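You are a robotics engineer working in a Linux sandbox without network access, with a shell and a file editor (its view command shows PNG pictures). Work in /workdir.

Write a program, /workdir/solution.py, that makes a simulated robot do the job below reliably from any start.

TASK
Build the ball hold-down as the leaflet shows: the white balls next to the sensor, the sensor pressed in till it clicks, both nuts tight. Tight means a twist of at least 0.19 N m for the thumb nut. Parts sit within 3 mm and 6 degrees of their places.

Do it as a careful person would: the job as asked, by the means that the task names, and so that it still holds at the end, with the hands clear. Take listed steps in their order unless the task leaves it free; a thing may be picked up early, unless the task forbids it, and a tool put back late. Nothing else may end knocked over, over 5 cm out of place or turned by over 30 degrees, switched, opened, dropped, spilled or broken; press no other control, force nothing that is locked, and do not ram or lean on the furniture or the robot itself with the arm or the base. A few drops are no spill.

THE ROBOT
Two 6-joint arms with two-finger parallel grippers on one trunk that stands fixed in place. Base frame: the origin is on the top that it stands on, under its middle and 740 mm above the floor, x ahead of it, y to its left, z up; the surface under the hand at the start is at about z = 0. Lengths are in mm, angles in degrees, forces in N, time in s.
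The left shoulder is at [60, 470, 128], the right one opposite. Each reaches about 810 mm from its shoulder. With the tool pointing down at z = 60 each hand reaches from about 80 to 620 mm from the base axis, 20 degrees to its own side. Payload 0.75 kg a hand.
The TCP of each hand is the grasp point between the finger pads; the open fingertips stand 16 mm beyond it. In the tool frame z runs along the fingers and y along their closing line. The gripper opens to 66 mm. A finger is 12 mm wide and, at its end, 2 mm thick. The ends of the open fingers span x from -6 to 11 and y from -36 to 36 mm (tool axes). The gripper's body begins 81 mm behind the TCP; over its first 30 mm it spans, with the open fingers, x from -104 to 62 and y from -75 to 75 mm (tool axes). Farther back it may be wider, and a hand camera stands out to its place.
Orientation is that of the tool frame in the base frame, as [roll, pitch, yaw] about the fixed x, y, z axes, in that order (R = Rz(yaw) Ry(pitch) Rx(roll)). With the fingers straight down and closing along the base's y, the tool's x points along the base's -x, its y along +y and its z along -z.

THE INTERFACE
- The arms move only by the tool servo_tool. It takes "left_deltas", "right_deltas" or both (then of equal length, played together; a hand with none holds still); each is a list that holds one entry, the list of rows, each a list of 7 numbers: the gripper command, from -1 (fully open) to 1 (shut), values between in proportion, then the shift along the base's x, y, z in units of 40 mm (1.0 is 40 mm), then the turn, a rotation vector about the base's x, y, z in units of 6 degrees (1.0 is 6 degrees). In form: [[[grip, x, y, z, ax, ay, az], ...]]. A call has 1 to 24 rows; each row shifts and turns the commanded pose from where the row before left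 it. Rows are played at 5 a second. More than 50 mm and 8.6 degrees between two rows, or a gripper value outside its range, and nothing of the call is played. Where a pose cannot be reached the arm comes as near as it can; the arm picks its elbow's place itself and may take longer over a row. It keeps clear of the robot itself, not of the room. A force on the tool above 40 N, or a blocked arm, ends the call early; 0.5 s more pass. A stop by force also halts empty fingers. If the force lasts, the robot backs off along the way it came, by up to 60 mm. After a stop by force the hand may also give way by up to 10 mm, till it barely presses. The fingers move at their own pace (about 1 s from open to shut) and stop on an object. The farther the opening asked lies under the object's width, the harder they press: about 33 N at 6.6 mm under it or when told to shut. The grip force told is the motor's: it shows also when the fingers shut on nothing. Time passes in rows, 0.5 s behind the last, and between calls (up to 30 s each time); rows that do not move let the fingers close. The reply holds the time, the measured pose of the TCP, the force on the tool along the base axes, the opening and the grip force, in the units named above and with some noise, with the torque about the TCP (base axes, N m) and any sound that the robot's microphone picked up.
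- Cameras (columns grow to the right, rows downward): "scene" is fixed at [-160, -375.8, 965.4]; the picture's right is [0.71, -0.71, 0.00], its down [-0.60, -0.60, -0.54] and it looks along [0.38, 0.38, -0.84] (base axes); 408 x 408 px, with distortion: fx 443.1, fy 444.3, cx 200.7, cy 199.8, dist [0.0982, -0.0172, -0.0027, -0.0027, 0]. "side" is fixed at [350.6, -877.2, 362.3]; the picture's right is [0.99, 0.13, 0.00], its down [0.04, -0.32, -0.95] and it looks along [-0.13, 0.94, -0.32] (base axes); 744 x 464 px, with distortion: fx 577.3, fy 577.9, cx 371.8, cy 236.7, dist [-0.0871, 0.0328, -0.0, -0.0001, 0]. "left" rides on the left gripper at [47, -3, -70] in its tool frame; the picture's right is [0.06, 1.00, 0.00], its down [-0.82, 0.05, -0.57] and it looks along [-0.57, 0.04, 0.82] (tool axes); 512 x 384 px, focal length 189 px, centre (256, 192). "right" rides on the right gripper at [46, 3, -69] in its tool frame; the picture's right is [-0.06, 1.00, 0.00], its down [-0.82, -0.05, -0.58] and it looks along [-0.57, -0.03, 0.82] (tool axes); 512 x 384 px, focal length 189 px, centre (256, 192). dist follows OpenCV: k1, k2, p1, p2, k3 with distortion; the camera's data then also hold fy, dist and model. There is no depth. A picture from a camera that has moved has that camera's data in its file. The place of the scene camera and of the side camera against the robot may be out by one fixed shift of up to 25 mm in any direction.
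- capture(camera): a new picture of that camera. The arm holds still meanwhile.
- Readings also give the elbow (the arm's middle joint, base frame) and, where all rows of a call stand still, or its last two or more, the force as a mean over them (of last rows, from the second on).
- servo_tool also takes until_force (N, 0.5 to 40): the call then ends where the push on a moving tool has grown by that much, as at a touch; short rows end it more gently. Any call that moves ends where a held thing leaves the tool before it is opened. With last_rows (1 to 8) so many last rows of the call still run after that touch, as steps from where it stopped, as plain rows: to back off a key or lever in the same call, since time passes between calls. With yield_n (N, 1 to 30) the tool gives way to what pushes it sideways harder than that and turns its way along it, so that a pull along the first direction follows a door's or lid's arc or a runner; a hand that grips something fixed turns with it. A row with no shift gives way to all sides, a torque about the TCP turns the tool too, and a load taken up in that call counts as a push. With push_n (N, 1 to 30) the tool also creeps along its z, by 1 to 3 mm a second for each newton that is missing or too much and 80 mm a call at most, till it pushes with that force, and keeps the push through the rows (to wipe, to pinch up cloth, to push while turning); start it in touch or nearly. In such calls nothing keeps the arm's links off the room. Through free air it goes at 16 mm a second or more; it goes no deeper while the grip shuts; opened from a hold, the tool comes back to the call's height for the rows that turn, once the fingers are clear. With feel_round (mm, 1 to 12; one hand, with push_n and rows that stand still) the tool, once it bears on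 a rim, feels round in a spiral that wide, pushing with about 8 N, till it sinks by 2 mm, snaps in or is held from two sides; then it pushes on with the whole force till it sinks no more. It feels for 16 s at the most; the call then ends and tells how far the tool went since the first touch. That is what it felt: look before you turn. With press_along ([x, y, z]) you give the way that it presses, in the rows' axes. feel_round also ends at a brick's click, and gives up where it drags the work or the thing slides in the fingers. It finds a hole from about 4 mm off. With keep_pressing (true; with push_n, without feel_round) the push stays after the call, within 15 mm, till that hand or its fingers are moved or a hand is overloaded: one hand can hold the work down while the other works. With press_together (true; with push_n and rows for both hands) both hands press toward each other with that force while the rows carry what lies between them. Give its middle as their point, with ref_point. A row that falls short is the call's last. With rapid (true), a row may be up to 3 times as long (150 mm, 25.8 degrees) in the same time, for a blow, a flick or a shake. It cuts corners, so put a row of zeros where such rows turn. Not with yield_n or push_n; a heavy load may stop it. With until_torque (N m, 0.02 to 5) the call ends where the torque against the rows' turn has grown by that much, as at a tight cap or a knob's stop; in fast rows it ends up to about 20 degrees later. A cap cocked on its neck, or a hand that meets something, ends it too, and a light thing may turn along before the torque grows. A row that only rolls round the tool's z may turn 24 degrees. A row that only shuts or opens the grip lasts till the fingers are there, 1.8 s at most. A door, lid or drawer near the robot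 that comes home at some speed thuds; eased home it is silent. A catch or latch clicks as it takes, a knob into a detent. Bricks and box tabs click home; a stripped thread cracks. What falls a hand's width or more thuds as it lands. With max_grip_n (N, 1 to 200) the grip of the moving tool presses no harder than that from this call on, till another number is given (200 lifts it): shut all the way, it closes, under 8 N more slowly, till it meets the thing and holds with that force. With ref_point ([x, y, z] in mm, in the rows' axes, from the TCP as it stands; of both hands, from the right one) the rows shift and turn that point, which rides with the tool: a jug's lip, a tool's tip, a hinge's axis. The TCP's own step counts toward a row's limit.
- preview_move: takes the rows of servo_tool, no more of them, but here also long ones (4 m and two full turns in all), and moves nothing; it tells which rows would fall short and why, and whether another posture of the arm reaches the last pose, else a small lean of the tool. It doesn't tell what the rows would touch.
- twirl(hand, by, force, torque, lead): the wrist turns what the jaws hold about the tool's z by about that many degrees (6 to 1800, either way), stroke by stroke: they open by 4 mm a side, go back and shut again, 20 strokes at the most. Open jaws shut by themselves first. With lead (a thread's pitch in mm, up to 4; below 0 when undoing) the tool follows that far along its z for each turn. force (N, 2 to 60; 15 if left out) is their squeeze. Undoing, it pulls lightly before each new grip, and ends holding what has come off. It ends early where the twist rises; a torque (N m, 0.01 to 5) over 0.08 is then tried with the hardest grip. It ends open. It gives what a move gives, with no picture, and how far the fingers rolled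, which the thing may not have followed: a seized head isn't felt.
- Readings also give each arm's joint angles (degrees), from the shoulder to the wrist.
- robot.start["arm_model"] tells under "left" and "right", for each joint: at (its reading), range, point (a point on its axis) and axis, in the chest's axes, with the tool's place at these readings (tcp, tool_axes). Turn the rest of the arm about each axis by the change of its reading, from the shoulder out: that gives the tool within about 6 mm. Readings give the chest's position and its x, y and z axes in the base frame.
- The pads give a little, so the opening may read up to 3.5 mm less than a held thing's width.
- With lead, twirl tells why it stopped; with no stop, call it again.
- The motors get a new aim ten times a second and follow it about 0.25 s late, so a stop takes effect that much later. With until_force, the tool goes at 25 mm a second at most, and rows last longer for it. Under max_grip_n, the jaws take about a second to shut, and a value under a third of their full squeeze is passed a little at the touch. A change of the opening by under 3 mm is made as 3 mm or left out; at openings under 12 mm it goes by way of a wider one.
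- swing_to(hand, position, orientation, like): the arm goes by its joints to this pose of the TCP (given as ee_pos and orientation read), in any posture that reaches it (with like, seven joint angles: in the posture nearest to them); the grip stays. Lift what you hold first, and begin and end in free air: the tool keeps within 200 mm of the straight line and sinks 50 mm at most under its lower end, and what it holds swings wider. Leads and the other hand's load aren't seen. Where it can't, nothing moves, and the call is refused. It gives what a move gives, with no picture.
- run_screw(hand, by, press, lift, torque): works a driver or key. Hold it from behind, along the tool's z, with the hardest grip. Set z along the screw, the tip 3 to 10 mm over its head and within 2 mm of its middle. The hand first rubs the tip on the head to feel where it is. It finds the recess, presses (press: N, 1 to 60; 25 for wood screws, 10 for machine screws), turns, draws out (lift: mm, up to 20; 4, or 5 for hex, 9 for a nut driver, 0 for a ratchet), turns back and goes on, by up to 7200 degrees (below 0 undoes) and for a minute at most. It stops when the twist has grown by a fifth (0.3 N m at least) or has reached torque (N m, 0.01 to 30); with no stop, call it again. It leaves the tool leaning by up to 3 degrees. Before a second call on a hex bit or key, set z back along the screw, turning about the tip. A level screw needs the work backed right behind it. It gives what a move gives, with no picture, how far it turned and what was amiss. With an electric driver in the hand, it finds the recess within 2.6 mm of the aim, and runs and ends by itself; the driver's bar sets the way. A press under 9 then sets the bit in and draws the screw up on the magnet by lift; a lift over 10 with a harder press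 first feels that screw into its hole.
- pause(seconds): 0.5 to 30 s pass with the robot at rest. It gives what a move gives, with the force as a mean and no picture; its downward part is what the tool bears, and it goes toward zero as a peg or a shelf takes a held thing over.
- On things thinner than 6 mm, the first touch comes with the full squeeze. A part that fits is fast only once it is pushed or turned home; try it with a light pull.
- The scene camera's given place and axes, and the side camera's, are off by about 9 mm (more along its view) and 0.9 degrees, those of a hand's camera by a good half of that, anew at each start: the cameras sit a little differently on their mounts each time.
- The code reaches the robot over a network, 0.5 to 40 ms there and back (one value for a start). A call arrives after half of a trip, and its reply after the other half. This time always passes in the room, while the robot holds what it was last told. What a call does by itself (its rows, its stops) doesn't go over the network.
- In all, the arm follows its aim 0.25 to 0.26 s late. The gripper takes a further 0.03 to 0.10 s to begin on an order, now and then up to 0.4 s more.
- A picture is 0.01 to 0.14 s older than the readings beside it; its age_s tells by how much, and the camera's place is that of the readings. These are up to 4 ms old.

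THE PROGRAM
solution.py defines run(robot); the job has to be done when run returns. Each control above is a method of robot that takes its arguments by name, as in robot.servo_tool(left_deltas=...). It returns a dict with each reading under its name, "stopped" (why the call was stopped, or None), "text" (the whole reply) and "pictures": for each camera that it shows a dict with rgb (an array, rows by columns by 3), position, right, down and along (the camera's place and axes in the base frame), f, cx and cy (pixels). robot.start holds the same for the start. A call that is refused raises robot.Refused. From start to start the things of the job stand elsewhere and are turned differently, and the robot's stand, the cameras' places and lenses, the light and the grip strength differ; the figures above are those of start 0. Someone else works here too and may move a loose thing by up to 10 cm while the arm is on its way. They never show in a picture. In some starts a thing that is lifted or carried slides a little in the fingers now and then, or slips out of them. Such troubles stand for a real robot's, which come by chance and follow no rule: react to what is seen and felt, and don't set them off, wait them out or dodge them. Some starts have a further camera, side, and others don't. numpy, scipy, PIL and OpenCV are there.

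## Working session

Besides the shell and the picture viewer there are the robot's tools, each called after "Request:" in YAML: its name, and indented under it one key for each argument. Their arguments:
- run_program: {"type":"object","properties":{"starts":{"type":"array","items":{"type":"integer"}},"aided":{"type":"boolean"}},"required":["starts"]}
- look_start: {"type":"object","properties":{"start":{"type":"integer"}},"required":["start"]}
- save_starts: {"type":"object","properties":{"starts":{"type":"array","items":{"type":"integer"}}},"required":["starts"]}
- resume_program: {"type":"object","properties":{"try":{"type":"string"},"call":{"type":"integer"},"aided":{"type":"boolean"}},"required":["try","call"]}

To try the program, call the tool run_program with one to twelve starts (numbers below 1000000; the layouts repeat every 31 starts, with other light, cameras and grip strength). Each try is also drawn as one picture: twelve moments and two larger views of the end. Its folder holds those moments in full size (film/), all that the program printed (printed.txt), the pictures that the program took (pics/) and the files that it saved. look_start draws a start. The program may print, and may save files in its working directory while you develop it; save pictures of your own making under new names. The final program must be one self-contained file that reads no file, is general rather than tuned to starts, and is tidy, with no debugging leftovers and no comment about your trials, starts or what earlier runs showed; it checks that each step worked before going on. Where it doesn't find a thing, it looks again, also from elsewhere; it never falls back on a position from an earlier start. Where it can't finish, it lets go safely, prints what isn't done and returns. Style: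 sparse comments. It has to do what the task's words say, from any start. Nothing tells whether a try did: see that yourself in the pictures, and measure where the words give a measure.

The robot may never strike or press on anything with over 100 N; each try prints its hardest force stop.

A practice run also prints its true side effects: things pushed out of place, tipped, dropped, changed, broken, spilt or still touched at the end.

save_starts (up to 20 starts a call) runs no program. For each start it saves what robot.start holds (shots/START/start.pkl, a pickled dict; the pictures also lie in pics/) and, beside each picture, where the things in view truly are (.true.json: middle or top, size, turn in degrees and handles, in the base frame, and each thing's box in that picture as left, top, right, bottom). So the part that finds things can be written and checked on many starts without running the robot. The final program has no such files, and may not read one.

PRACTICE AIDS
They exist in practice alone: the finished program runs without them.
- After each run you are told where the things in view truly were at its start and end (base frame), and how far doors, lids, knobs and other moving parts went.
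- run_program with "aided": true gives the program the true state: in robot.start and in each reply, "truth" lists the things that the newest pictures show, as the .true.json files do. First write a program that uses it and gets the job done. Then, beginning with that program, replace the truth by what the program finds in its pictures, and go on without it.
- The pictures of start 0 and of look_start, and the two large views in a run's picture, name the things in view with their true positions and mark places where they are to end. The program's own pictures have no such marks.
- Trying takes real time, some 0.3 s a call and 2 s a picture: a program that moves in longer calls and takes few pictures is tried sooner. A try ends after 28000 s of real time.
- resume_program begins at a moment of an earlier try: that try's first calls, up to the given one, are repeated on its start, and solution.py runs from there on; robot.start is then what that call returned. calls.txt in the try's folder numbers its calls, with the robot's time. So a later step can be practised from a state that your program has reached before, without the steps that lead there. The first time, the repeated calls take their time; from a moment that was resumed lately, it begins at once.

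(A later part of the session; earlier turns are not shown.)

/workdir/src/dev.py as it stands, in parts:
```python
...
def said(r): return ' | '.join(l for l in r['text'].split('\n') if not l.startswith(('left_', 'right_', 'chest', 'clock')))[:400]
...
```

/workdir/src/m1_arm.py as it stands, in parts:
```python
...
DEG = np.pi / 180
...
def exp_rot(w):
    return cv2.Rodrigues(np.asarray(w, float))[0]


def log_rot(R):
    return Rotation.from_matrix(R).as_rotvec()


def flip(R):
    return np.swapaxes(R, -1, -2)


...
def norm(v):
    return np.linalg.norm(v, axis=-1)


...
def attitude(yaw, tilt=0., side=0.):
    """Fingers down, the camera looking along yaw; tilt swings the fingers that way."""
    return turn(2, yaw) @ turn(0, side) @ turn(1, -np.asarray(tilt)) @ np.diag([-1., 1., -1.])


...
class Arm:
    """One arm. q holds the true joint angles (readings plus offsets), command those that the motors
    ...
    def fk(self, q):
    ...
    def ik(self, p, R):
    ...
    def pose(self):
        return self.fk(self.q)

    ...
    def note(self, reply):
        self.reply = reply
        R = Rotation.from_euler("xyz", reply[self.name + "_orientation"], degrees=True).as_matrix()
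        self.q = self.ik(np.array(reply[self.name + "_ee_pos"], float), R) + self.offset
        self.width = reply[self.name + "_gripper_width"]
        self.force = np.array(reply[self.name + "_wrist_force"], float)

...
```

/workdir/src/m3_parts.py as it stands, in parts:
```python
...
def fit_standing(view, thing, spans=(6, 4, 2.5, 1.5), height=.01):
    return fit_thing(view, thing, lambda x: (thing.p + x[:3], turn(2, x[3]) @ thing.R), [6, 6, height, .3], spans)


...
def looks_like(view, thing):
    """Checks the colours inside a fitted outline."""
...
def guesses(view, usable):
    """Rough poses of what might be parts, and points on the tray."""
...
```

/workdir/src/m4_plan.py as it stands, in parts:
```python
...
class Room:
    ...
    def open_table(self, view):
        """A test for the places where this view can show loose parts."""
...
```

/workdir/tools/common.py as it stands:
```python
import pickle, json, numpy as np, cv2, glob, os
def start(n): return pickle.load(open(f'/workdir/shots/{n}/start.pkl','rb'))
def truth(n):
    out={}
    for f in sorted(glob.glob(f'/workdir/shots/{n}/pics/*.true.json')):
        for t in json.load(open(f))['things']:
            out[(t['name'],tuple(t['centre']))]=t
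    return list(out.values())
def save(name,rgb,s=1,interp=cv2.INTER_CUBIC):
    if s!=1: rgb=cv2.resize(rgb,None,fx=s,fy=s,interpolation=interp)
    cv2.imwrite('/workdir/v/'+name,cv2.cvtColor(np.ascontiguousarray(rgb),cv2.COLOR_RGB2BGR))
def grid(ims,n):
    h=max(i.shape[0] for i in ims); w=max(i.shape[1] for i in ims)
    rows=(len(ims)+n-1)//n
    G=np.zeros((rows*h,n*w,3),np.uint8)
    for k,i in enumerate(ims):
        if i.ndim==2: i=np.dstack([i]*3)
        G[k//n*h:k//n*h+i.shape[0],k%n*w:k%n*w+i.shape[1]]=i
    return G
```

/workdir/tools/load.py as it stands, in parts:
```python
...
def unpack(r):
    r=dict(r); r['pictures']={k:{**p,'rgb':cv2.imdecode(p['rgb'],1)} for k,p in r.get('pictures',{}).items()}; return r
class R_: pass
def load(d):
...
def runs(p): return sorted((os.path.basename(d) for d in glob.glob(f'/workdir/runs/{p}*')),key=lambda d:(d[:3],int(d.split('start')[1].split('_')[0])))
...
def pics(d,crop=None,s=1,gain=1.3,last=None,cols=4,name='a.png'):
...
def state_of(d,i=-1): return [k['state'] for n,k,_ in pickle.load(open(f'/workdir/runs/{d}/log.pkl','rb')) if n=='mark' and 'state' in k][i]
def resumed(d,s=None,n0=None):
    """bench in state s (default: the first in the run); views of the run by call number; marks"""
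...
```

Request:
run_program:
  starts: [13,29]
  aided: true

```text
start 13: the program ran to its end; ended at 649 s after 451 calls; force stops 0; side effects: none; picture: runs/024_start13/film.png
truly, at the start (base frame, mm): ball carrier middle [260.0, 45.0, 31.0], turned -90.0 degrees; ball cup middle [124.0, 37.0, 11.0], turned -167.0 degrees; ball cup middle [261.0, 264.0, 11.0], turned -23.0 degrees; ball cup middle [369.0, 176.0, 11.0], turned 147.0 degrees; ball cup middle [69.0, 152.0, 11.0], turned -33.0 degrees; ball cup middle [145.0, 241.0, 11.0], turned 18.0 degrees; ball cup middle [258.0, 348.0, 11.0], turned -23.0 degrees; steel ball middle [209.0, -196.0, 25.0], turned -135.0 degrees; steel ball middle [99.0, -104.0, 13.0], turned -56.0 degrees; steel ball middle [205.0, -265.0, 25.0], turned 16.0 degrees; steel ball middle [50.0, -175.0, 13.0], turned -48.0 degrees; nylon ball middle [152.0, -65.0, 13.0], turned 74.0 degrees; nylon ball middle [117.0, -216.0, 13.0], turned -40.0 degrees; ball cover middle [392.0, 418.0, 14.0], turned -65.0 degrees; thumb nut middle [401.0, 17.0, 7.0], turned -162.0 degrees; thumb nut middle [320.0, -259.0, 7.0], turned 88.0 degrees
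truly, at the end (base frame, mm): ball carrier middle [253.0, 35.0, 31.0], turned -93.0 degrees; ball cup middle [227.0, 56.0, 25.0], turned -127.0 degrees; ball cup middle [281.0, 53.0, 25.0], turned -60.0 degrees; ball cup middle [230.0, 110.0, 25.0], turned 94.0 degrees; ball cup middle [278.0, -1.0, 25.0], turned 24.0 degrees; ball cup middle [224.0, 2.0, 25.0], turned 1.0 degrees; ball cup middle [284.0, 107.0, 25.0], turned -34.0 degrees; steel ball middle [227.0, 56.0, 23.0], turned -117.0 degrees; steel ball middle [281.0, 53.0, 23.0], turned -60.0 degrees; steel ball middle [230.0, 110.0, 23.0], turned 13.0 degrees; steel ball middle [284.0, 107.0, 23.0], turned -59.0 degrees; nylon ball middle [278.0, -1.0, 23.0], turned 68.0 degrees; nylon ball middle [224.0, 2.0, 23.0], turned -1.0 degrees; ball cover middle [254.0, 54.0, 54.0], turned -93.0 degrees; thumb nut middle [259.0, 148.0, 58.0], turned 73.0 degrees; thumb nut middle [248.0, -39.0, 53.0], turned 119.0 degrees
07 lag 0.00 24.4 
      -64.1 T 0.05 lag 1.16 260 46 31 y-90 t0 260 159 58 y102 t0 
      -61.2 T 0.10 lag 1.20 260 46 31 y-90 t0 260 159 58 y100 t0 
      -58.2 T 0.08 lag 1.26 260 46 31 y-90 t0 260 159 59 y97 t0 
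      -54.4 T 0.01 lag 0.39 260 46 31 y-90 t0 259 159 59 y93 t0 
      -51.8 T 0.07 lag 0.81 260 46 31 y-90 t0 259 159 59 y91 t0 
      -48.6 T 0.09 lag 0.64 260 46 31 y-90 t0 259 159 59 y88 t0 
      -45.3 T 0.04 lag 0.36 260 46 31 y-90 t1 260 159 60 y85 t0 
      -42.2 T 0.06 lag 0.18 260 46 31 y-90 t1 259 159 60 y82 t0 
      -39.8 T 0.04 lag 0.81 260 46 31 y-90 t1 259 159 60 y79 t1 
      -36.7 T 0.07 lag 0.75 260 46 31 y-90 t1 259 159 60 y76 t1 
  down [0.1 0.5 4.5] [ 0.7 -0.2 -7.1]
  sweep -150.0 150.0
0 back [-1.3  1.2  3.7] 1 [ 0.8  0.4 -0.4] nut [259.  -26.6  56.9] 0.69 260 46 31 y-90 t0 260 -28 58 y169 t0 fwd 150 [-3.9 -0.7 -1.3] T 0.06 lag 0.89 24.4 
1 back [-0.4 -0.9  3.3] 2 [ 1.5 -1.5 -2. ] nut [256.2 -28.3  56.4] 0.67 258 44 31 y-90 t0 257 -30 57 y-131 t0 fwd 150 [-1.1  1.8  1.4] T 0.07 lag 1.37 24.4 
2 back [-2.3 -0.1  3.4] 2 [-1.3  0.1 -1.1] nut [256.1 -28.5  55.6] 0.75 258 44 31 y-90 t0 257 -30 56 y-71 t0 fwd 150 [-1.8 -1.1 -0.8] T 0.03 lag 1.25 24.6 
3 back [-0.4 -0.3  5. ] 2 [ 0.3 -0.9 -2.7] nut [255.2 -28.9  54.7] 0.74 257 44 31 y-91 t0 256 -31 56 y-6 t0 fwd 150 [-3.1 -2.3 -2.9] T 0.05 lag 1.05 24.4 
4 back [-1.2  1.4  4.6] 2 [-0.5  0.1 -2.1] nut [253.  -30.4  53.9] 0.74 256 42 31 y-91 t0 254 -32 55 y59 t0 fwd 151 [-5.1 -0.7 -0.6] T 0.06 lag 1.11 24.1 
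5 back [-0.2 -1.7  4.7] 2 [0.2 0.6 0. ] nut [249.6 -35.1  53.1] 0.72 254 38 31 y-93 t0 250 -37 54 y121 t0 fwd 151 [-4.4 -1.2 -0.1] T 0.04 lag 0.77 24.4 
6 back [-2.  -0.2  4.1] 2 [-1.9  0.4 -1.7] nut [246.5 -37.5  52.4] 0.61 252 35 31 y-94 t0 248 -39 53 y179 t0 fwd -118 [ 0.5  0.  -0.2] T -0.08 lag 0.00 24.4 
      -116.3 T 0.07 lag 0.90 252 35 31 y-94 t0 247 -39 54 y146 t0 
      -113.1 T 0.06 lag 0.76 252 35 31 y-94 t0 247 -39 54 y143 t0 
      -110.0 T 0.08 lag 0.64 252 35 31 y-94 t0 247 -39 54 y140 t0 
      -106.9 T 0.05 lag 0.51 252 35 32 y-94 t0 247 -39 54 y137 t0 
      -103.9 T 0.02 lag 0.51 252 35 32 y-94 t0 247 -39 55 y134 t0 
      -101.2 T 0.11 lag 0.79 252 35 32 y-94 t1 247 -39 55 y131 t0 
      -98.1 T 0.03 lag 0.70 252 35 32 y-94 t1 247 -39 56 y128 t1 
      -95.1 T 0.05 lag 0.73 252 35 32 y-94 t1 248 -39 56 y125 t1 
      -92.0 T 0.08 lag 0.68 252 35 32 y-94 t1 248 -39 56 y122 t1 
      -88.8 T 0.09 lag 0.44 252 35 33 y-94 t1 248 -39 56 y119 t1 
nuts 451 648.6

start 29: the program ran to its end; ended at 638 s after 393 calls; force stops 0; side effects: none; picture: runs/024_start29/film.png
truly, at the start (base frame, mm): ball carrier middle [298.0, 12.0, 31.0], turned -69.0 degrees; ball cup middle [94.0, 75.0, 11.0], turned -105.0 degrees; ball cup middle [117.0, -96.0, 11.0], turned 33.0 degrees; ball cup middle [236.0, 200.0, 11.0], turned -109.0 degrees; ball cup middle [212.0, 424.0, 11.0], turned -54.0 degrees; ball cup middle [540.0, 135.0, 11.0], turned -130.0 degrees; ball cup middle [447.0, 110.0, 11.0], turned -42.0 degrees; steel ball middle [290.0, -270.0, 22.0], turned -90.0 degrees; steel ball middle [178.0, -158.0, 13.0], turned 85.0 degrees; steel ball middle [296.0, -334.0, 25.0], turned 148.0 degrees; steel ball middle [126.0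, -256.0, 13.0], turned -11.0 degrees; nylon ball middle [422.0, -111.0, 13.0], turned -97.0 degrees; nylon ball middle [174.0, -232.0, 13.0], turned -177.0 degrees; ball cover middle [390.0, 271.0, 14.0], turned -87.0 degrees; thumb nut middle [394.0, -208.0, 7.0], turned 150.0 degrees; thumb nut middle [433.0, -334.0, 7.0], turned -120.0 degrees
truly, at the end (base frame, mm): ball carrier middle [293.0, 1.0, 31.0], turned -75.0 degrees; ball cup middle [262.0, 13.0, 25.0], turned -82.0 degrees; ball cup middle [329.0, -25.0, 25.0], turned 26.0 degrees; ball cup middle [300.0, 80.0, 25.0], turned -109.0 degrees; ball cup middle [314.0, 27.0, 25.0], turned -71.0 degrees; ball cup middle [276.0, -39.0, 25.0], turned -69.0 degrees; ball cup middle [248.0, 66.0, 25.0], turned 45.0 degrees; steel ball middle [314.0, 27.0, 23.0], turned -78.0 degrees; steel ball middle [262.0, 13.0, 23.0], turned 57.0 degrees; steel ball middle [300.0, 80.0, 23.0], turned -130.0 degrees; steel ball middle [248.0, 66.0, 23.0], turned 19.0 degrees; nylon ball middle [276.0, -39.0, 23.0], turned -147.0 degrees; nylon ball middle [329.0, -25.0, 23.0], turned -154.0 degrees; ball cover middle [390.0, 271.0, 14.0], turned -87.0 degrees; thumb nut middle [313.0, -71.0, 56.0], turned -91.0 degrees; thumb nut middle [263.0, 72.0, 43.0], turned 5.0 degrees
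  0.3 -10.3] [-0.6 -1.7  8. ]
  in [ 0.  -0.4  5.5] [ 0.1  0.2 -9.5] [-0.6 -4.9  9.2]
  in [ 0.6 -0.1  5.8] [ 0.  -0.1 -9.5] [-2.5  2.2  9.7]
  in [-0.5 -0.3  7.1] [  0.8  -0.4 -10. ] [ 0.8  0.8 11.6]
  in [-0.3  0.4  5.6] [ 1.5 -0.5 -9.3] [-0.8  2.3  9.6]
  in [-0.2  0.8  4.3] [  0.5   0.2 -11.7] [-1.7  2.7  5.8]
cups 152 249.8
  at [0.7 0.6 0.9]
  at [ 0.8  1.  -0. ]
  at [-0.5  0.2 -1.2]
  at [0.5 0.3 1.4]
  at [-1.3 -0.1 -0.8]
  at [-0.2 -0.6  0.2]
balls 237 359.4
  relay sensor right [ 345.5 -362.2   13. ] [ 140. -240.   13.] True
  relay sensor right [ 140. -240.   13.] [ 170. -210.   28.] False
  pressed [ -0.1  -0.2 -16.3] False
  pressed [ -4.8  -6.2 -16.1] False
  pressed [-1.3  9.8 -1.7] False
  pressed [ -0.    0.3 -16.2] False
the sensor does not click
no sensor is in sight
no sensor is in sight
no sensor is in sight
no sensor is in sight
no sensor is in sight
no sensor is in sight
no sensor is in sight
no sensor is in sight
sensor 302 507.2
the cover is not where it was seen
no cover is in sight
no cover is in sight
no cover is in sight
no cover is in sight
no cover is in sight
no cover is in sight
no cover is in sight
no cover is in sight
cover 305 513.2
  down [-0.5 -0.1  3.2] [-0.9  1.7 -0.7] [-0.9 -0.4 -6.5] [ -0.8  -0.6 -10.4]
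  sweep -150.0 150.0
0 back [-3.5  2.2  4.4] 2 [ 1.7 -1.1  0.1] nut [316.8 -67.3  57.3] 0.85 297 5 31 y-73 t0 319 -66 58 y110 t0 fwd 150 [-2.9 -1.5 -0.7] T 0.05 lag 1.02 24.6 
1 back [-1.6 -1.3  1.3] 1 [-0.1 -0.9 -0.8] nut [313.7 -69.3  56.6] 0.79 295 3 31 y-74 t0 316 -68 57 y169 t0 fwd 85 [-2.4 -2.7 -0.8] T -0.09 lag 0.00 24.6 
      87.2 T 0.02 lag 1.10 293 2 31 y-75 t0 313 -70 57 y-64 t0 
      90.3 T 0.04 lag 0.96 293 2 31 y-75 t0 313 -70 57 y-67 t0 
      93.8 T 0.03 lag 0.49 293 2 31 y-75 t0 313 -70 57 y-71 t0 
      96.7 T 0.03 lag 0.59 293 2 31 y-75 t0 313 -70 57 y-74 t0 
      99.5 T 0.05 lag 0.81 293 2 31 y-75 t0 313 -70 58 y-76 t0 
      102.9 T 0.08 lag 0.34 293 2 31 y-75 t0 313 -70 58 y-80 t0 
      105.9 T 0.02 lag 0.35 293 2 32 y-75 t0 313 -70 58 y-83 t0 
      108.9 T 0.09 lag 0.41 293 2 32 y-75 t0 313 -70 58 y-86 t0 
      111.9 T 0.06 lag 0.38 293 1 32 y-75 t1 312 -70 58 y-88 t1 
      114.9 T 0.03 lag 0.34 293 2 32 y-75 t1 312 -70 59 y-91 t1 
  relay nut right [ 429.4 -335.8    7. ] [140. -90.   7.] False
the nut is not in the hand
no nut is in sight
no nut is in sight
no nut is in sight
no nut is in sight
no nut is in sight
no nut is in sight
no nut is in sight
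no nut is in sight
nuts 393 638.3
```

```bash
cd /workdir/tools && head -c 1500 ../runs/024_start13/printed.txt | tail -c 900; cat > a.py <<'E'
from load import *
def trace(d,lo,hi):
    L=pickle.load(open(f'/workdir/runs/{d}/log.pkl','rb')); r=R_(); r.start=unpack(L[0][2]); A={h:Arm(r,h) for h in('left','right')}; C={h:a.fk(a.command) for h,a in A.items()}; n=0
    for nm,k,rep in L:
        if nm in('start','mark'): continue
        n+=1
        if nm!='servo_tool': continue
        h='left' if 'left_deltas' in k else 'right'; a=A[h]; p,R=C[h]; rows=np.array(k[h+'_deltas'][0])
        for row in rows: p=p+40*row[1:4]; R=exp_rot(row[4:]*6*DEG)@R
        a.note(rep); stop=bool(rep['stopped'])
        if stop: p,R=a.pose()
        C[h]=p,R
        if lo<=n<=hi: c=a.ik(p,R); print(n,h[0],len(rows),'q6 %4.0f'%(a.q[5]/DEG),'q-c',((a.q-c)/DEG).round(1),'dp',(a.pose()[0]-p).round(1),'F',a.force,'T',rep[h+'_ft_torque'][2],'w',a.width,'STOP' if stop else '',rep.get('heard',''))
if __name__=='__main__': trace('024_start13',385,422)
E
cp a.py tr.py; python a.py
```

```text
 at [ 0.1 -0.4 -1.1]
balls 229 337.0
  relay sensor right [ 183.8 -346.6   13. ] [ 290. -420.   28.] False
  pressed [  0.2  -0.4 -17.4] False
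  pressed [  0.2   2.1 -18.2] False
  pressed [  0.    2.6 -17.4] False
  pressed [ -0.1   2.2 -16.9] False
the sensor does not click
no sensor is in sight
no sensor is in sight
no sensor is in sight
no sensor is in sight
no sensor is in sight
no sensor is in sight
no sensor is in sight
no sensor is in sight
sensor 276 436.8
  down [-0.6  0.2  2. ] [ 0.4 -0.5 -3.6] [ 0.9 -0.6 -9.2] [  0.6  -0.6 -14.6] [  0.9  -0.5 -20.8]
cover 295 462.9
  down [-0.5  0.4  4.1] [ 0.6  1.2 -6.1] [  0.5   1.5 -10.7]
  sweep -150.0 150.0
0 back [1.4 0.8 2.6] 2 [ 1.  -0.   0.7] nut [257.3 160.2  56.9] 0.89 260 46 31 y-90 t0 260 159 58 y-171 t0 fwd -66 [0.3 0.5 0. ] T -0.07 lag 0.00 24.4 
      -64.1 T 0.05 lag 1.16 260 46 31 y-90 t0 260 159 58 y102 t0 
      -61.2 T 0.385 r 1 q6 -151 q-c [-0.4  2.7 -3.2  2.   3.6 -1.4] dp [-2.6  2.  -7.5] F [1.  3.1 0.9] T -0.02 w 24.9  
386 r 24 q6  126 q-c [ 0.7  2.5 -3.3 -0.8  4.8 -0.4] dp [-3.2 -1.  -4.5] F [-1.5 -2.1 -0.4] T 0.08 w 24.6  
387 r 2 q6  150 q-c [ 0.2  2.6 -3.5  0.4  5.  -1.2] dp [-3.  -1.1 -4.6] F [-1. -3.  0.] T 0.03 w 24.6  
388 r 1 q6  150 q-c [ 0.2  2.5 -3.4  0.3  4.7 -0.6] dp [-2.6 -0.5 -4.6] F [-0.8 -0.6 -0.3] T 0.0 w 39.8  
389 r 15 q6 -150 q-c [-0.7  1.1 -2.2  2.1  3.3 -1. ] dp [-1.4 -0.9  1.1] F [-1.3 -3.1 -0.3] T -0.05 w 39.8  
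391 r 2 q6 -151 q-c [-1.   2.  -3.1  2.   3.7 -1.4] dp [ 2.1  0.1 -1.8] F [ 0.2 -1.2 -0.7] T -0.04 w 39.8  
393 r 2 q6 -151 q-c [-1.   1.1 -3.1  2.2  3.7 -1.8] dp [2.5 1.2 5.8] F [ 0.1 -1.1  0.2] T 0.01 w 39.8  
395 r 2 q6 -151 q-c [-1.1  2.8 -3.   2.1  3.8 -1.9] dp [ 2.4 -1.4 -8.6] F [ 0.6  0.5 -0.8] T -0.01 w 39.8  
396 r 1 q6 -151 q-c [-1.   2.8 -3.1  2.3  3.7 -2. ] dp [ 1.2 -0.3 -8.3] F [ 1.2  3.  -0.6] T -0.02 w 24.4  
397 r 24 q6  116 q-c [ 0.7  2.3 -2.5 -1.1  4.3 -0.1] dp [-3.2 -3.1 -6.6] F [-0.6 -1.4 -1.7] T 0.03 w 24.4  
398 r 3 q6  150 q-c [ 0.2  2.7 -3.3  0.1  5.3 -1.1] dp [-3.4 -3.3 -6.6] F [-1.4 -2.4  0.2] T 0.05 w 24.4  
399 r 1 q6  150 q-c [ 0.1  2.7 -3.4  0.2  5.1 -0.7] dp [-2.5 -2.5 -6. ] F [-0.8 -1.9 -0.6] T 0.05 w 39.5  
400 r 15 q6 -150 q-c [-0.6  1.3 -2.5  2.   3.5 -0.7] dp [-1.4 -0.4  0.8] F [ 0.1 -3.4 -0.5] T -0.06 w 39.5  
402 r 2 q6 -151 q-c [-1.1  2.6 -3.4  2.   3.8 -1.6] dp [ 2.9  0.8 -4.8] F [2.  2.1 0.4] T -0.02 w 39.5  
404 r 2 q6 -150 q-c [-0.5  1.1 -2.8  2.1  3.1 -1.9] dp [-1.3  3.8  4.8] F [-0.2  1.2  1.8] T 0.01 w 39.5  
406 r 2 q6 -151 q-c [-0.6  1.3 -2.3  2.3  3.3 -2. ] dp [-2.7  0.1 -0.1] F [-1.3 -2.9  0.4] T -0.01 w 39.5  
407 r 1 q6 -150 q-c [-0.5  1.5 -2.5  2.   3.4 -1.7] dp [-2.2  0.5 -0. ] F [-2.3 -2.7 -0.2] T 0.04 w 24.4  
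408 r 24 q6  116 q-c [ 0.9  2.4 -3.1 -0.9  4.3 -0.5] dp [-4.6  0.6 -4.5] F [ 0.1  2.5 -4.7] T 0.1 w 24.1  
409 r 3 q6  150 q-c [ 0.4  2.5 -3.4  0.5  4.9 -1.1] dp [-5.2 -0.  -4.2] F [-2.  -1.2 -5.6] T 0.06 w 24.1  
410 r 1 q6  150 q-c [ 0.4  2.5 -3.4  0.5  4.9 -0.8] dp [-5.3 -0.  -4.3] F [-0.9 -0.3  0.4] T 0.01 w 40.0  
411 r 15 q6 -150 q-c [-0.9  1.2 -2.3  2.1  3.5 -1.2] dp [-0.1 -1.5  1.1] F [-1.3 -2.4  0.4] T 0.0 w 40.0  
413 r 2 q6 -151 q-c [-1.2  2.5 -3.   2.1  3.6 -1.7] dp [ 3.5 -0.7 -5.9] F [ 1.1  3.3 -1.1] T -0.06 w 40.0  
415 r 2 q6 -151 q-c [-1.2  1.  -2.   2.1  3.2 -2.1] dp [ 2.  -3.2  0.8] F [-0.4 -2.7 -0.9] T 0.04 w 40.0  
417 r 1 q6 -151 q-c [-1.2  1.2 -2.2  2.1  3.6 -2.1] dp [ 1.7 -3.1  1. ] F [ 0.1 -2.1 -0.5] T 0.05 w 24.4  
418 r 24 q6  117 q-c [ 0.8  2.  -2.7 -1.   4.1  0.1] dp [-3.8 -0.6 -2.8] F [-1.   0.7 -5.6] T 0.04 w 24.4  
419 r 3 q6  151 q-c [ 0.4  2.1 -3.   0.1  4.6 -0.8] dp [-4.  -1.1 -2.8] F [-1.  -0.6 -4.6] T 0.04 w 24.4  
420 r 1 q6  151 q-c [ 0.4  2.1 -3.   0.2  4.5 -0.6] dp [-4.  -0.5 -2.9] F [0.4 0.5 0.1] T 0.02 w 39.5  
421 r 15 q6 -150 q-c [-0.7  1.  -2.   2.1  3.1 -1.2] dp [-1.4 -0.7  1.4] F [-0.8 -3.6 -0.9] T 0.0 w 39.5  
```

```bash
cd /workdir/tools && cat > b.py <<'E'
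from load import *
b=resumed('024_start29'); 
for n,(nm,k,rep) in b.replies.items():
    if k.get('push_n'): print(n,rep['clock'],rep['right_wrist_force'],rep['right_mean force'],said(rep)[50:260])
print([(m['n'],m['tag'],round(float(m['support']),2)) for m in b.marks if 'support' in m and m['n']>240])
print([n for n in b.V if n>237])
pics('024_start29',(56,0,456,300),.9,cols=4,gain=1.1,last=list(range(270,307))+list(range(365,394)))
E
python b.py
```

```text
273 444.6 [-0.8, -0.2, 5.0] [-0.92, -1.82, 7.87] 230.0, -110.0] | the right tool went since the first touch: [-0.8, -1.5, -14.8] | stopped in row 6 (right hand): it sank and bears again, or is held from two sides; the commanded pose is now the measured one
281 466.9 [5.4, 10.6, 8.4] [0.21, 0.97, 7.75] 230.0, -110.0] | the right tool went since the first touch: [-5.6, -7.3, 0.6]
292 487.8 [-3.7, -2.5, 9.2] [-0.65, -0.28, 8.25] 230.0, -110.0] | the right tool went since the first touch: [-3.7, 8.2, -0.3]
300 503.9 [-0.1, -0.8, 4.6] [-0.33, 0.05, 9.27] 230.0, -110.0] | the right tool went since the first touch: [-1.6, -1.2, -15.1] | stopped in row 6 (right hand): it sank and bears again, or is held from two sides; the commanded pose is now the measured one
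[(271, 'plate', 0.79), (271, 'hand', 1.0), (276, 'plate', 0.79), (276, 'hand', 1.0), (284, 'plate', 0.82), (284, 'hand', 0.98), (295, 'plate', 0.82), (295, 'hand', 0.93), (315, 'plate', 0.79), (315, 'hand', 0.89), (387, 'plate', 0.77), (387, 'hand', 0.73)]
[239, 251, 264, 271, 276, 284, 295, 305, 308, 315, 326, 328, 330, 337, 339, 343, 345, 347, 349, 351, 353, 355, 357, 359, 361, 366, 379, 387]
```

View /workdir/v/a.png

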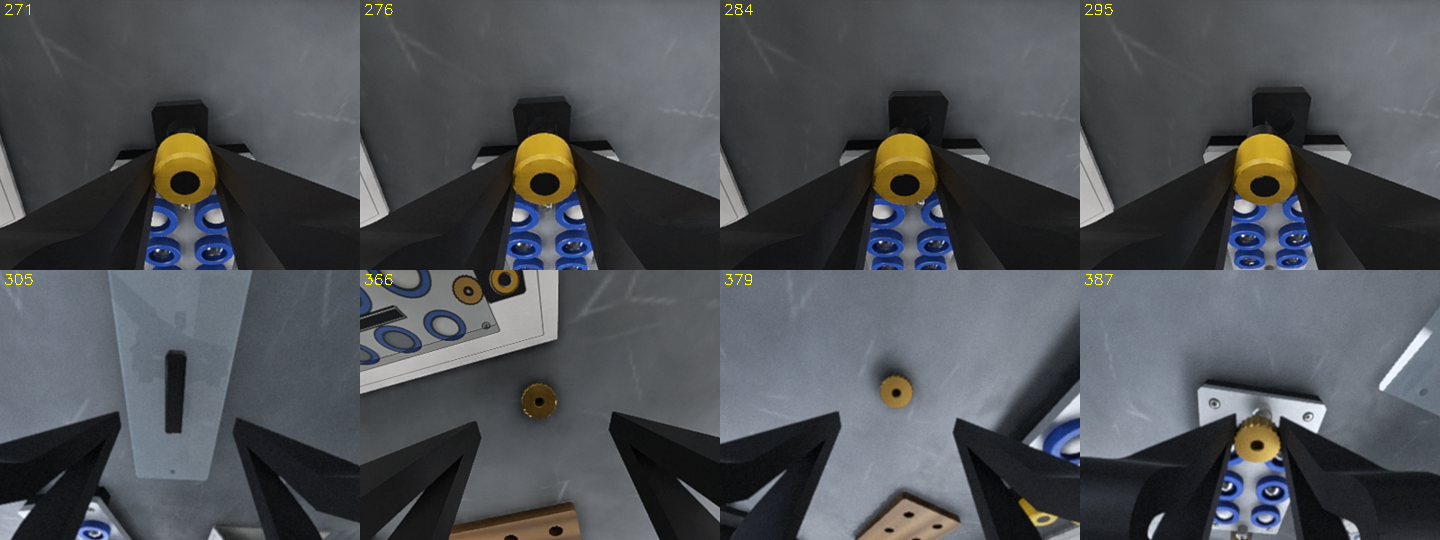

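```bash
cd /workdir/tools && cat > b.py <<'E'
from tr import *
b=resumed('024_start13'); 
for n,(nm,k,rep) in b.replies.items():
    if k.get('push_n') or rep.get('heard'): print(n,rep['clock'],rep.get('right_mean force'),said(rep)[50:260])
trace('024_start13',248,278)
b=resumed('024_start29',state_of('024_start29',-5)); print([(k['tag'],k.get('kind'),k['n']) for k in b.marks if 'state' in k][-8:])
b=resumed('024_start29',[k['state'] for k in b.marks if k.get('kind')=='sensor'][-1]); v=b.V[305]
th=[t for t in b.room.things if t.kind=='cover']; print([(t.p,t.yaw/DEG,t.trust) for t in th])
for t in guesses(v,b.room.open_table(v))[0]:
    if t.kind=='cover': c,fit=fit_standing(v,t); print(t.p,t.yaw/DEG,c.p,fit.support,fit.matched,fit.seen,looks_like(v,c))
c,fit=fit_standing(v,th[0],(8,5,3,2,1.5),2.5); print(c.p,c.yaw/DEG,fit.support,fit.matched,fit.seen, v.light[150:170:4,252])
E
python b.py
```

```text
253 389.9 [-1.09, -1.27, 7.73] 200.0, -140.0] | the right tool went since the first touch: [-0.6, -2.9, -16.5] | stopped in row 6 (right hand): it sank and bears again, or is held from two sides; the commanded pose is now the measured one
263 413.8 [-1.46, 0.42, 8.53] 200.0, -140.0] | the right tool went since the first touch: [-0.8, 0.3, -16.3] | stopped in row 6 (right hand): it sank and bears again, or is held from two sides; the commanded pose is now the measured one
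269 422.0 [-0.71, -0.71, 5.31] 200.0, -140.0] | the right tool went since the first touch: [0.3, 0.6, -12.3] | stopped in row 6 (right hand): it sank and bears again, or is held from two sides; the commanded pose is now the measured one
274 433.9 [-1.71, -1.22, 7.35] 210.0, -140.0] | the right tool went since the first touch: [-0.9, -0.4, -14.7] | stopped in row 6 (right hand): it sank and bears again, or is held from two sides; the commanded pose is now the measured one
248 r 5 q6    2 q-c [-0.5  1.   1.6  0.2 -0.9 -0.5] dp [ -6.4  -2.6 -11.6] F [-0.3  0.3 -1.3] T -0.03 w 24.4  
249 r 16 q6  -26 q-c [-0.3  0.5  1.3  0.1 -0.3 -0.1] dp [ -1.1  -6.6 -11.1] F [-1.8 -2.4 -0.3] T 0.0 w 24.4  
250 r 2 q6  -26 q-c [ 0.2  0.5  0.4  0.1 -0.4 -0.6] dp [-2.5 -0.3 -6.1] F [-1.1 -0.2  1.4] T 0.02 w 24.4  
252 r 2 q6  -27 q-c [ 0.2  2.   0.3 -0.1 -0.2  0.1] dp [ -2.2  -1.6 -17.1] F [ 0.8  3.1 -1. ] T 0.0 w 24.4  
253 r 6 q6  -29 q-c [ 0.  0.  0. -0.  0.  0.] dp [0. 0. 0.] F [-2.  -1.3  5.7] T -0.03 w 24.4 STOP 
254 r 4 q6  -27 q-c [-0.   0.8  0.8 -0.1 -0.9 -0.1] dp [ -0.5  -1.9 -10.4] F [ 0.3 -0.7 -1.3] T 0.04 w 24.4  
255 r 2 q6  -27 q-c [ 0.5 -0.4 -0.5 -0.4 -0.5  0.6] dp [-0.3  5.1  5.4] F [-0.1  0.3  1.1] T 0.01 w 24.4  
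257 r 2 q6  -28 q-c [ 0.5  0.9 -0.3 -0.6 -0.5  0.7] dp [-0.8  2.9 -5.4] F [ 1.1  3.  -0.5] T -0.01 w 24.4  
258 r 2 q6  -29 q-c [ 0.5  0.7 -0.1 -0.5 -0.4  0.6] dp [-1.4  1.9 -5.3] F [-0.3  1.8 -1.3] T -0.05 w 24.4  
259 r 2 q6  -29 q-c [ 0.5  0.8 -0.1 -0.4 -0.4  0.4] dp [-1.9  2.3 -5.2] F [ 1.9  2.4 -0.7] T -0.05 w 24.4  
260 r 2 q6  -29 q-c [ 0.4  0.7 -0.1 -0.2 -0.6  0.4] dp [-1.5  2.7 -5. ] F [-0.1  1.6 -1.9] T -0.05 w 24.4  
261 r 2 q6  -29 q-c [ 0.4  0.7 -0.1 -0.2 -0.6  0.3] dp [-1.4  2.5 -5. ] F [ 1.4  2.9 -1.2] T -0.02 w 24.4  
262 r 2 q6  -29 q-c [ 0.3  0.6  0.   0.  -0.3  0.3] dp [-2.2  1.4 -4.8] F [ 0.5  1.3 -1.6] T -0.04 w 24.4  
263 r 6 q6  -31 q-c [ 0.  0. -0.  0.  0.  0.] dp [0. 0. 0.] F [-0.8 -1.2  5.2] T -0.02 w 24.4 STOP 
264 r 4 q6  -29 q-c [-0.4  0.9  1.   0.3 -0.5 -0.6] dp [  0.4  -4.8 -12.1] F [ 0.8 -0.5 -2.2] T 0.02 w 24.4  
265 r 2 q6  -28 q-c [-0.4 -0.5 -0.1  0.1 -0.3 -0.5] dp [3.4 0.5 4.4] F [-0.1  0.9  0.1] T 0.05 w 24.4  
267 r 3 q6  -31 q-c [ 0.2  1.1 -0.8 -0.2  0.6  0.2] dp [-0.7  1.7 -5.1] F [ 0.1  3.1 -0.5] T -0.03 w 24.4  
268 r 2 q6  -31 q-c [ 0.3  0.9 -0.3 -0.3  0.2  0.1] dp [-1.2  1.  -5.2] F [ 1.1  3.2 -0.3] T 0.03 w 24.4  
269 r 6 q6  -32 q-c [0. 0. 0. 0. 0. 0.] dp [0. 0. 0.] F [-1.1 -0.3  5.5] T 0.03 w 24.4 STOP 
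270 r 4 q6  -30 q-c [ 0.   0.5  1.  -0.4 -0.5  0.3] dp [-0.6 -4.  -9.1] F [-0.9  0.4 -1.7] T 0.06 w 24.4  
271 r 2 q6  -32 q-c [ 0.3 -0.8  0.1 -0.  -0.5 -0.1] dp [-0.9  2.6  6. ] F [-0.3  0.3  0.4] T 0.01 w 24.4  
273 r 2 q6  -32 q-c [ 0.2  0.7 -0.2 -0.1  0.1  0.1] dp [-1.1  0.8 -4.2] F [ 1.6  2.3 -1.1] T -0.03 w 24.4  
274 r 6 q6  -35 q-c [ 0.  0.  0. -0.  0.  0.] dp [0. 0. 0.] F [ 0.5 -0.9  5.5] T 0.04 w 24.4 STOP 
275 r 1 q6  -35 q-c [ 0.  -0.   0.1 -0.1  0.1  0.1] dp [-0.2 -0.5 -0. ] F [-0.7  0.1  0.1] T -0.01 w 32.2  
276 r 5 q6  -33 q-c [-0.1  0.7  0.6 -0.1 -0.5  0.1] dp [ 0.1 -1.8 -8.2] F [-0.2 -0.5 -0.3] T 0.01 w 32.2  
277 r 15 q6  -86 q-c [-0.6  0.3 -1.7  1.6  0.7 -0.5] dp [2.7 3.6 7.4] F [2.2 0.4 0.6] T -0.04 w 32.2  
278 l 9 q6   57 q-c [-0.1  1.1  0.   0.2 -0.9  0.4] dp [ 1.9 -0.5 -6.4] F [ 0.2 -0.6  0.8] T -0.02 w 65.8  
[('fetched', 'white', 230), ('state', 'balls', 237), ('fetched', 'sensor', 268), ('state', 'sensor', 302), ('state', 'cover', 305), ('fetched', 'nut', 312), ('fetched', 'nut', 384), ('state', 'nuts', 393)]
[(array([387.98, 268.6 ,  15.  ]), np.float64(92.52298045395042), 1)]
[388.3  267.03  15.  ] 92.60256123542786 [388.45 266.83  15.01] 0.5164473684210527 [ 47. 110.] [ 86 218] True
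[388.38 269.5   17.44] 92.74834225225109 0.9869706840390879 [ 86. 217.] [ 88 219] [0.26 0.26 0.24 0.24 0.26]
```

```bash
cd /workdir/tools && cat > b.py <<'E'
from load import *
def segs(d):
    L=pickle.load(open(f'/workdir/runs/{d}/log.pkl','rb')); r=R_(); r.start=unpack(L[0][2]); A={h:Arm(r,h) for h in('left','right')}; S={h:[dict(n=0,why='start',pose=a.fk(a.command),q=a.q,rows=[],obs=[])] for h,a in A.items()}; n=0
    off={x['name']:x['offset'] for x in state_of(d,0)['arms']}
    for nm,k,rep in L:
        if nm in('start','mark'): continue
        n+=1
        if nm!='servo_tool': continue
        h='left' if 'left_deltas' in k else 'right'; a=A[h]; a.note(rep); s=S[h][-1]
        if rep['stopped'] or k.get('push_n') or 'out of reach' in rep['text']: S[h].append(dict(n=n,why=str(rep['stopped'])[-90:-45],pose=a.pose(),q=a.q,rows=[],obs=[])); continue
        s['rows']+=k[h+'_deltas'][0]
        if norm(a.force)<5: s['obs'].append((len(s['rows']),a.pose()))
    for h in S:
        a=A[h]
        for s in S[h]:
            if len(s['obs'])<10: continue
            D=[np.eye(3)]
            for row in s['rows']: D.append(exp_rot(np.array(row[4:])*6*DEG)@D[-1])
            D=np.array([D[i] for i,_ in s['obs']]); Ro=np.array([o[1] for _,o in s['obs']]); R0=s['pose'][1]
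            f=lambda x:np.r_[log_rot(exp_rot(x[:3]*DEG)@D@R0@exp_rot(x[3:]*DEG)@flip(Ro)).ravel()/DEG,x*.3]
            x=least_squares(f,np.zeros(6)).x
            print(d,h,s['n'],s['why'],len(D),'rms %.2f -> %.2f'%(f(0*x).std(),f(x).std()),'A',x[:3],'E(base)',R0@x[3:],'true-read',log_rot(a.fk(s['q']+off[h])[1]@R0.T)/DEG,'R0 vs down',log_rot(R0@attitude(np.arctan2(-R0[1,0],-R0[0,0])).T)/DEG)
for d in runs('024')+['014_start13']: segs(d)
E
python b.py
```

```text
024_start13 left 0 start 111 rms 0.78 -> 0.49 A [1.07 0.59 0.03] E(base) [-0.02 -0.14 -0.52] true-read [2.59 0.62 1.11] R0 vs down [ 0.  0. -0.]
024_start13 right 0 start 87 rms 0.85 -> 0.57 A [-0.94  0.44 -0.32] E(base) [0.07 0.08 0.63] true-read [-0.78  1.37 -0.18] R0 vs down [-0.  0. -0.]
024_start13 right 274 ank and bears again, or is held from two side 61 rms 1.74 -> 0.52 A [-1.46  0.73  0.34] E(base) [ 1.71 -0.95 -0.41] true-read [-0.05  0.73 -0.83] R0 vs down [14.12 -0.82 -0.14]
024_start29 left 0 start 78 rms 0.89 -> 0.56 A [1.07 0.95 1.09] E(base) [-0.   -0.21 -1.52] true-read [-0.34  2.13 -3.23] R0 vs down [ 0.  0. -0.]
024_start29 right 0 start 117 rms 0.88 -> 0.55 A [-1.02  0.45  0.27] E(base) [ 0.08 -0.01  0.17] true-read [-1.14  1.32 -0.31] R0 vs down [-0.  0. -0.]
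024_start29 right 300 ank and bears again, or is held from two side 26 rms 1.24 -> 0.40 A [-1.45  1.    0.26] E(base) [ 1.49 -0.78 -0.24] true-read [-0.53  0.36 -0.5 ] R0 vs down [ 5.94  1.56 -0.04]
024_start29 right 341 ght hand): the torque grew by the amount aske 24 rms 1.20 -> 0.45 A [-1.36  1.22 -0.48] E(base) [ 0.19 -0.78  1.07] true-read [-0.55  0.18 -0.61] R0 vs down [-1.96 -1.85 -0.02]
014_start13 left 0 start 81 rms 0.77 -> 0.53 A [ 1.08  0.56 -0.36] E(base) [-0.04 -0.14 -0.01] true-read [2.54 0.62 1.15] R0 vs down [ 0.  0. -0.]
014_start13 right 0 start 35 rms 0.82 -> 0.48 A [-1.26  0.81 -0.34] E(base) [-0.19 -0.4   0.61] true-read [-0.79  1.39 -0.15] R0 vs down [-0.  0. -0.]
014_start13 right 191  33 rms 0.64 -> 0.51 A [-0.66  0.68 -0.04] E(base) [ 1.2  -0.68 -0.06] true-read [-0.13  0.78 -0.56] R0 vs down [13.77 -8.56 -0.1 ]
```

```bash
cd /workdir; wc -l src/*.py; cat build.sh
```

```text
    3 src/ck.py
   36 src/dev.py
  275 src/m1_arm.py
  306 src/m2_view.py
  218 src/m3_parts.py
  150 src/m4_plan.py
   77 src/m5_setup.py
  219 src/m6_handle.py
  219 src/m7_job.py
    8 src/x1.py
   27 src/x2.py
   17 src/x3.py
   19 src/x4.py
   34 src/x5.py
 1608 total
#!/bin/bash
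# usage: build.sh [tail files]; no args = final program (lines ending in #dev are dropped)
cd /workdir/src
if [ $# = 0 ]; then cat m[0-9]_*.py | grep -v '#dev$' > ../solution.py; else cat m[0-9]_*.py dev.py "$@" > ../solution.py; fi
python -m py_compile ../solution.py && wc -l ../solution.py
```

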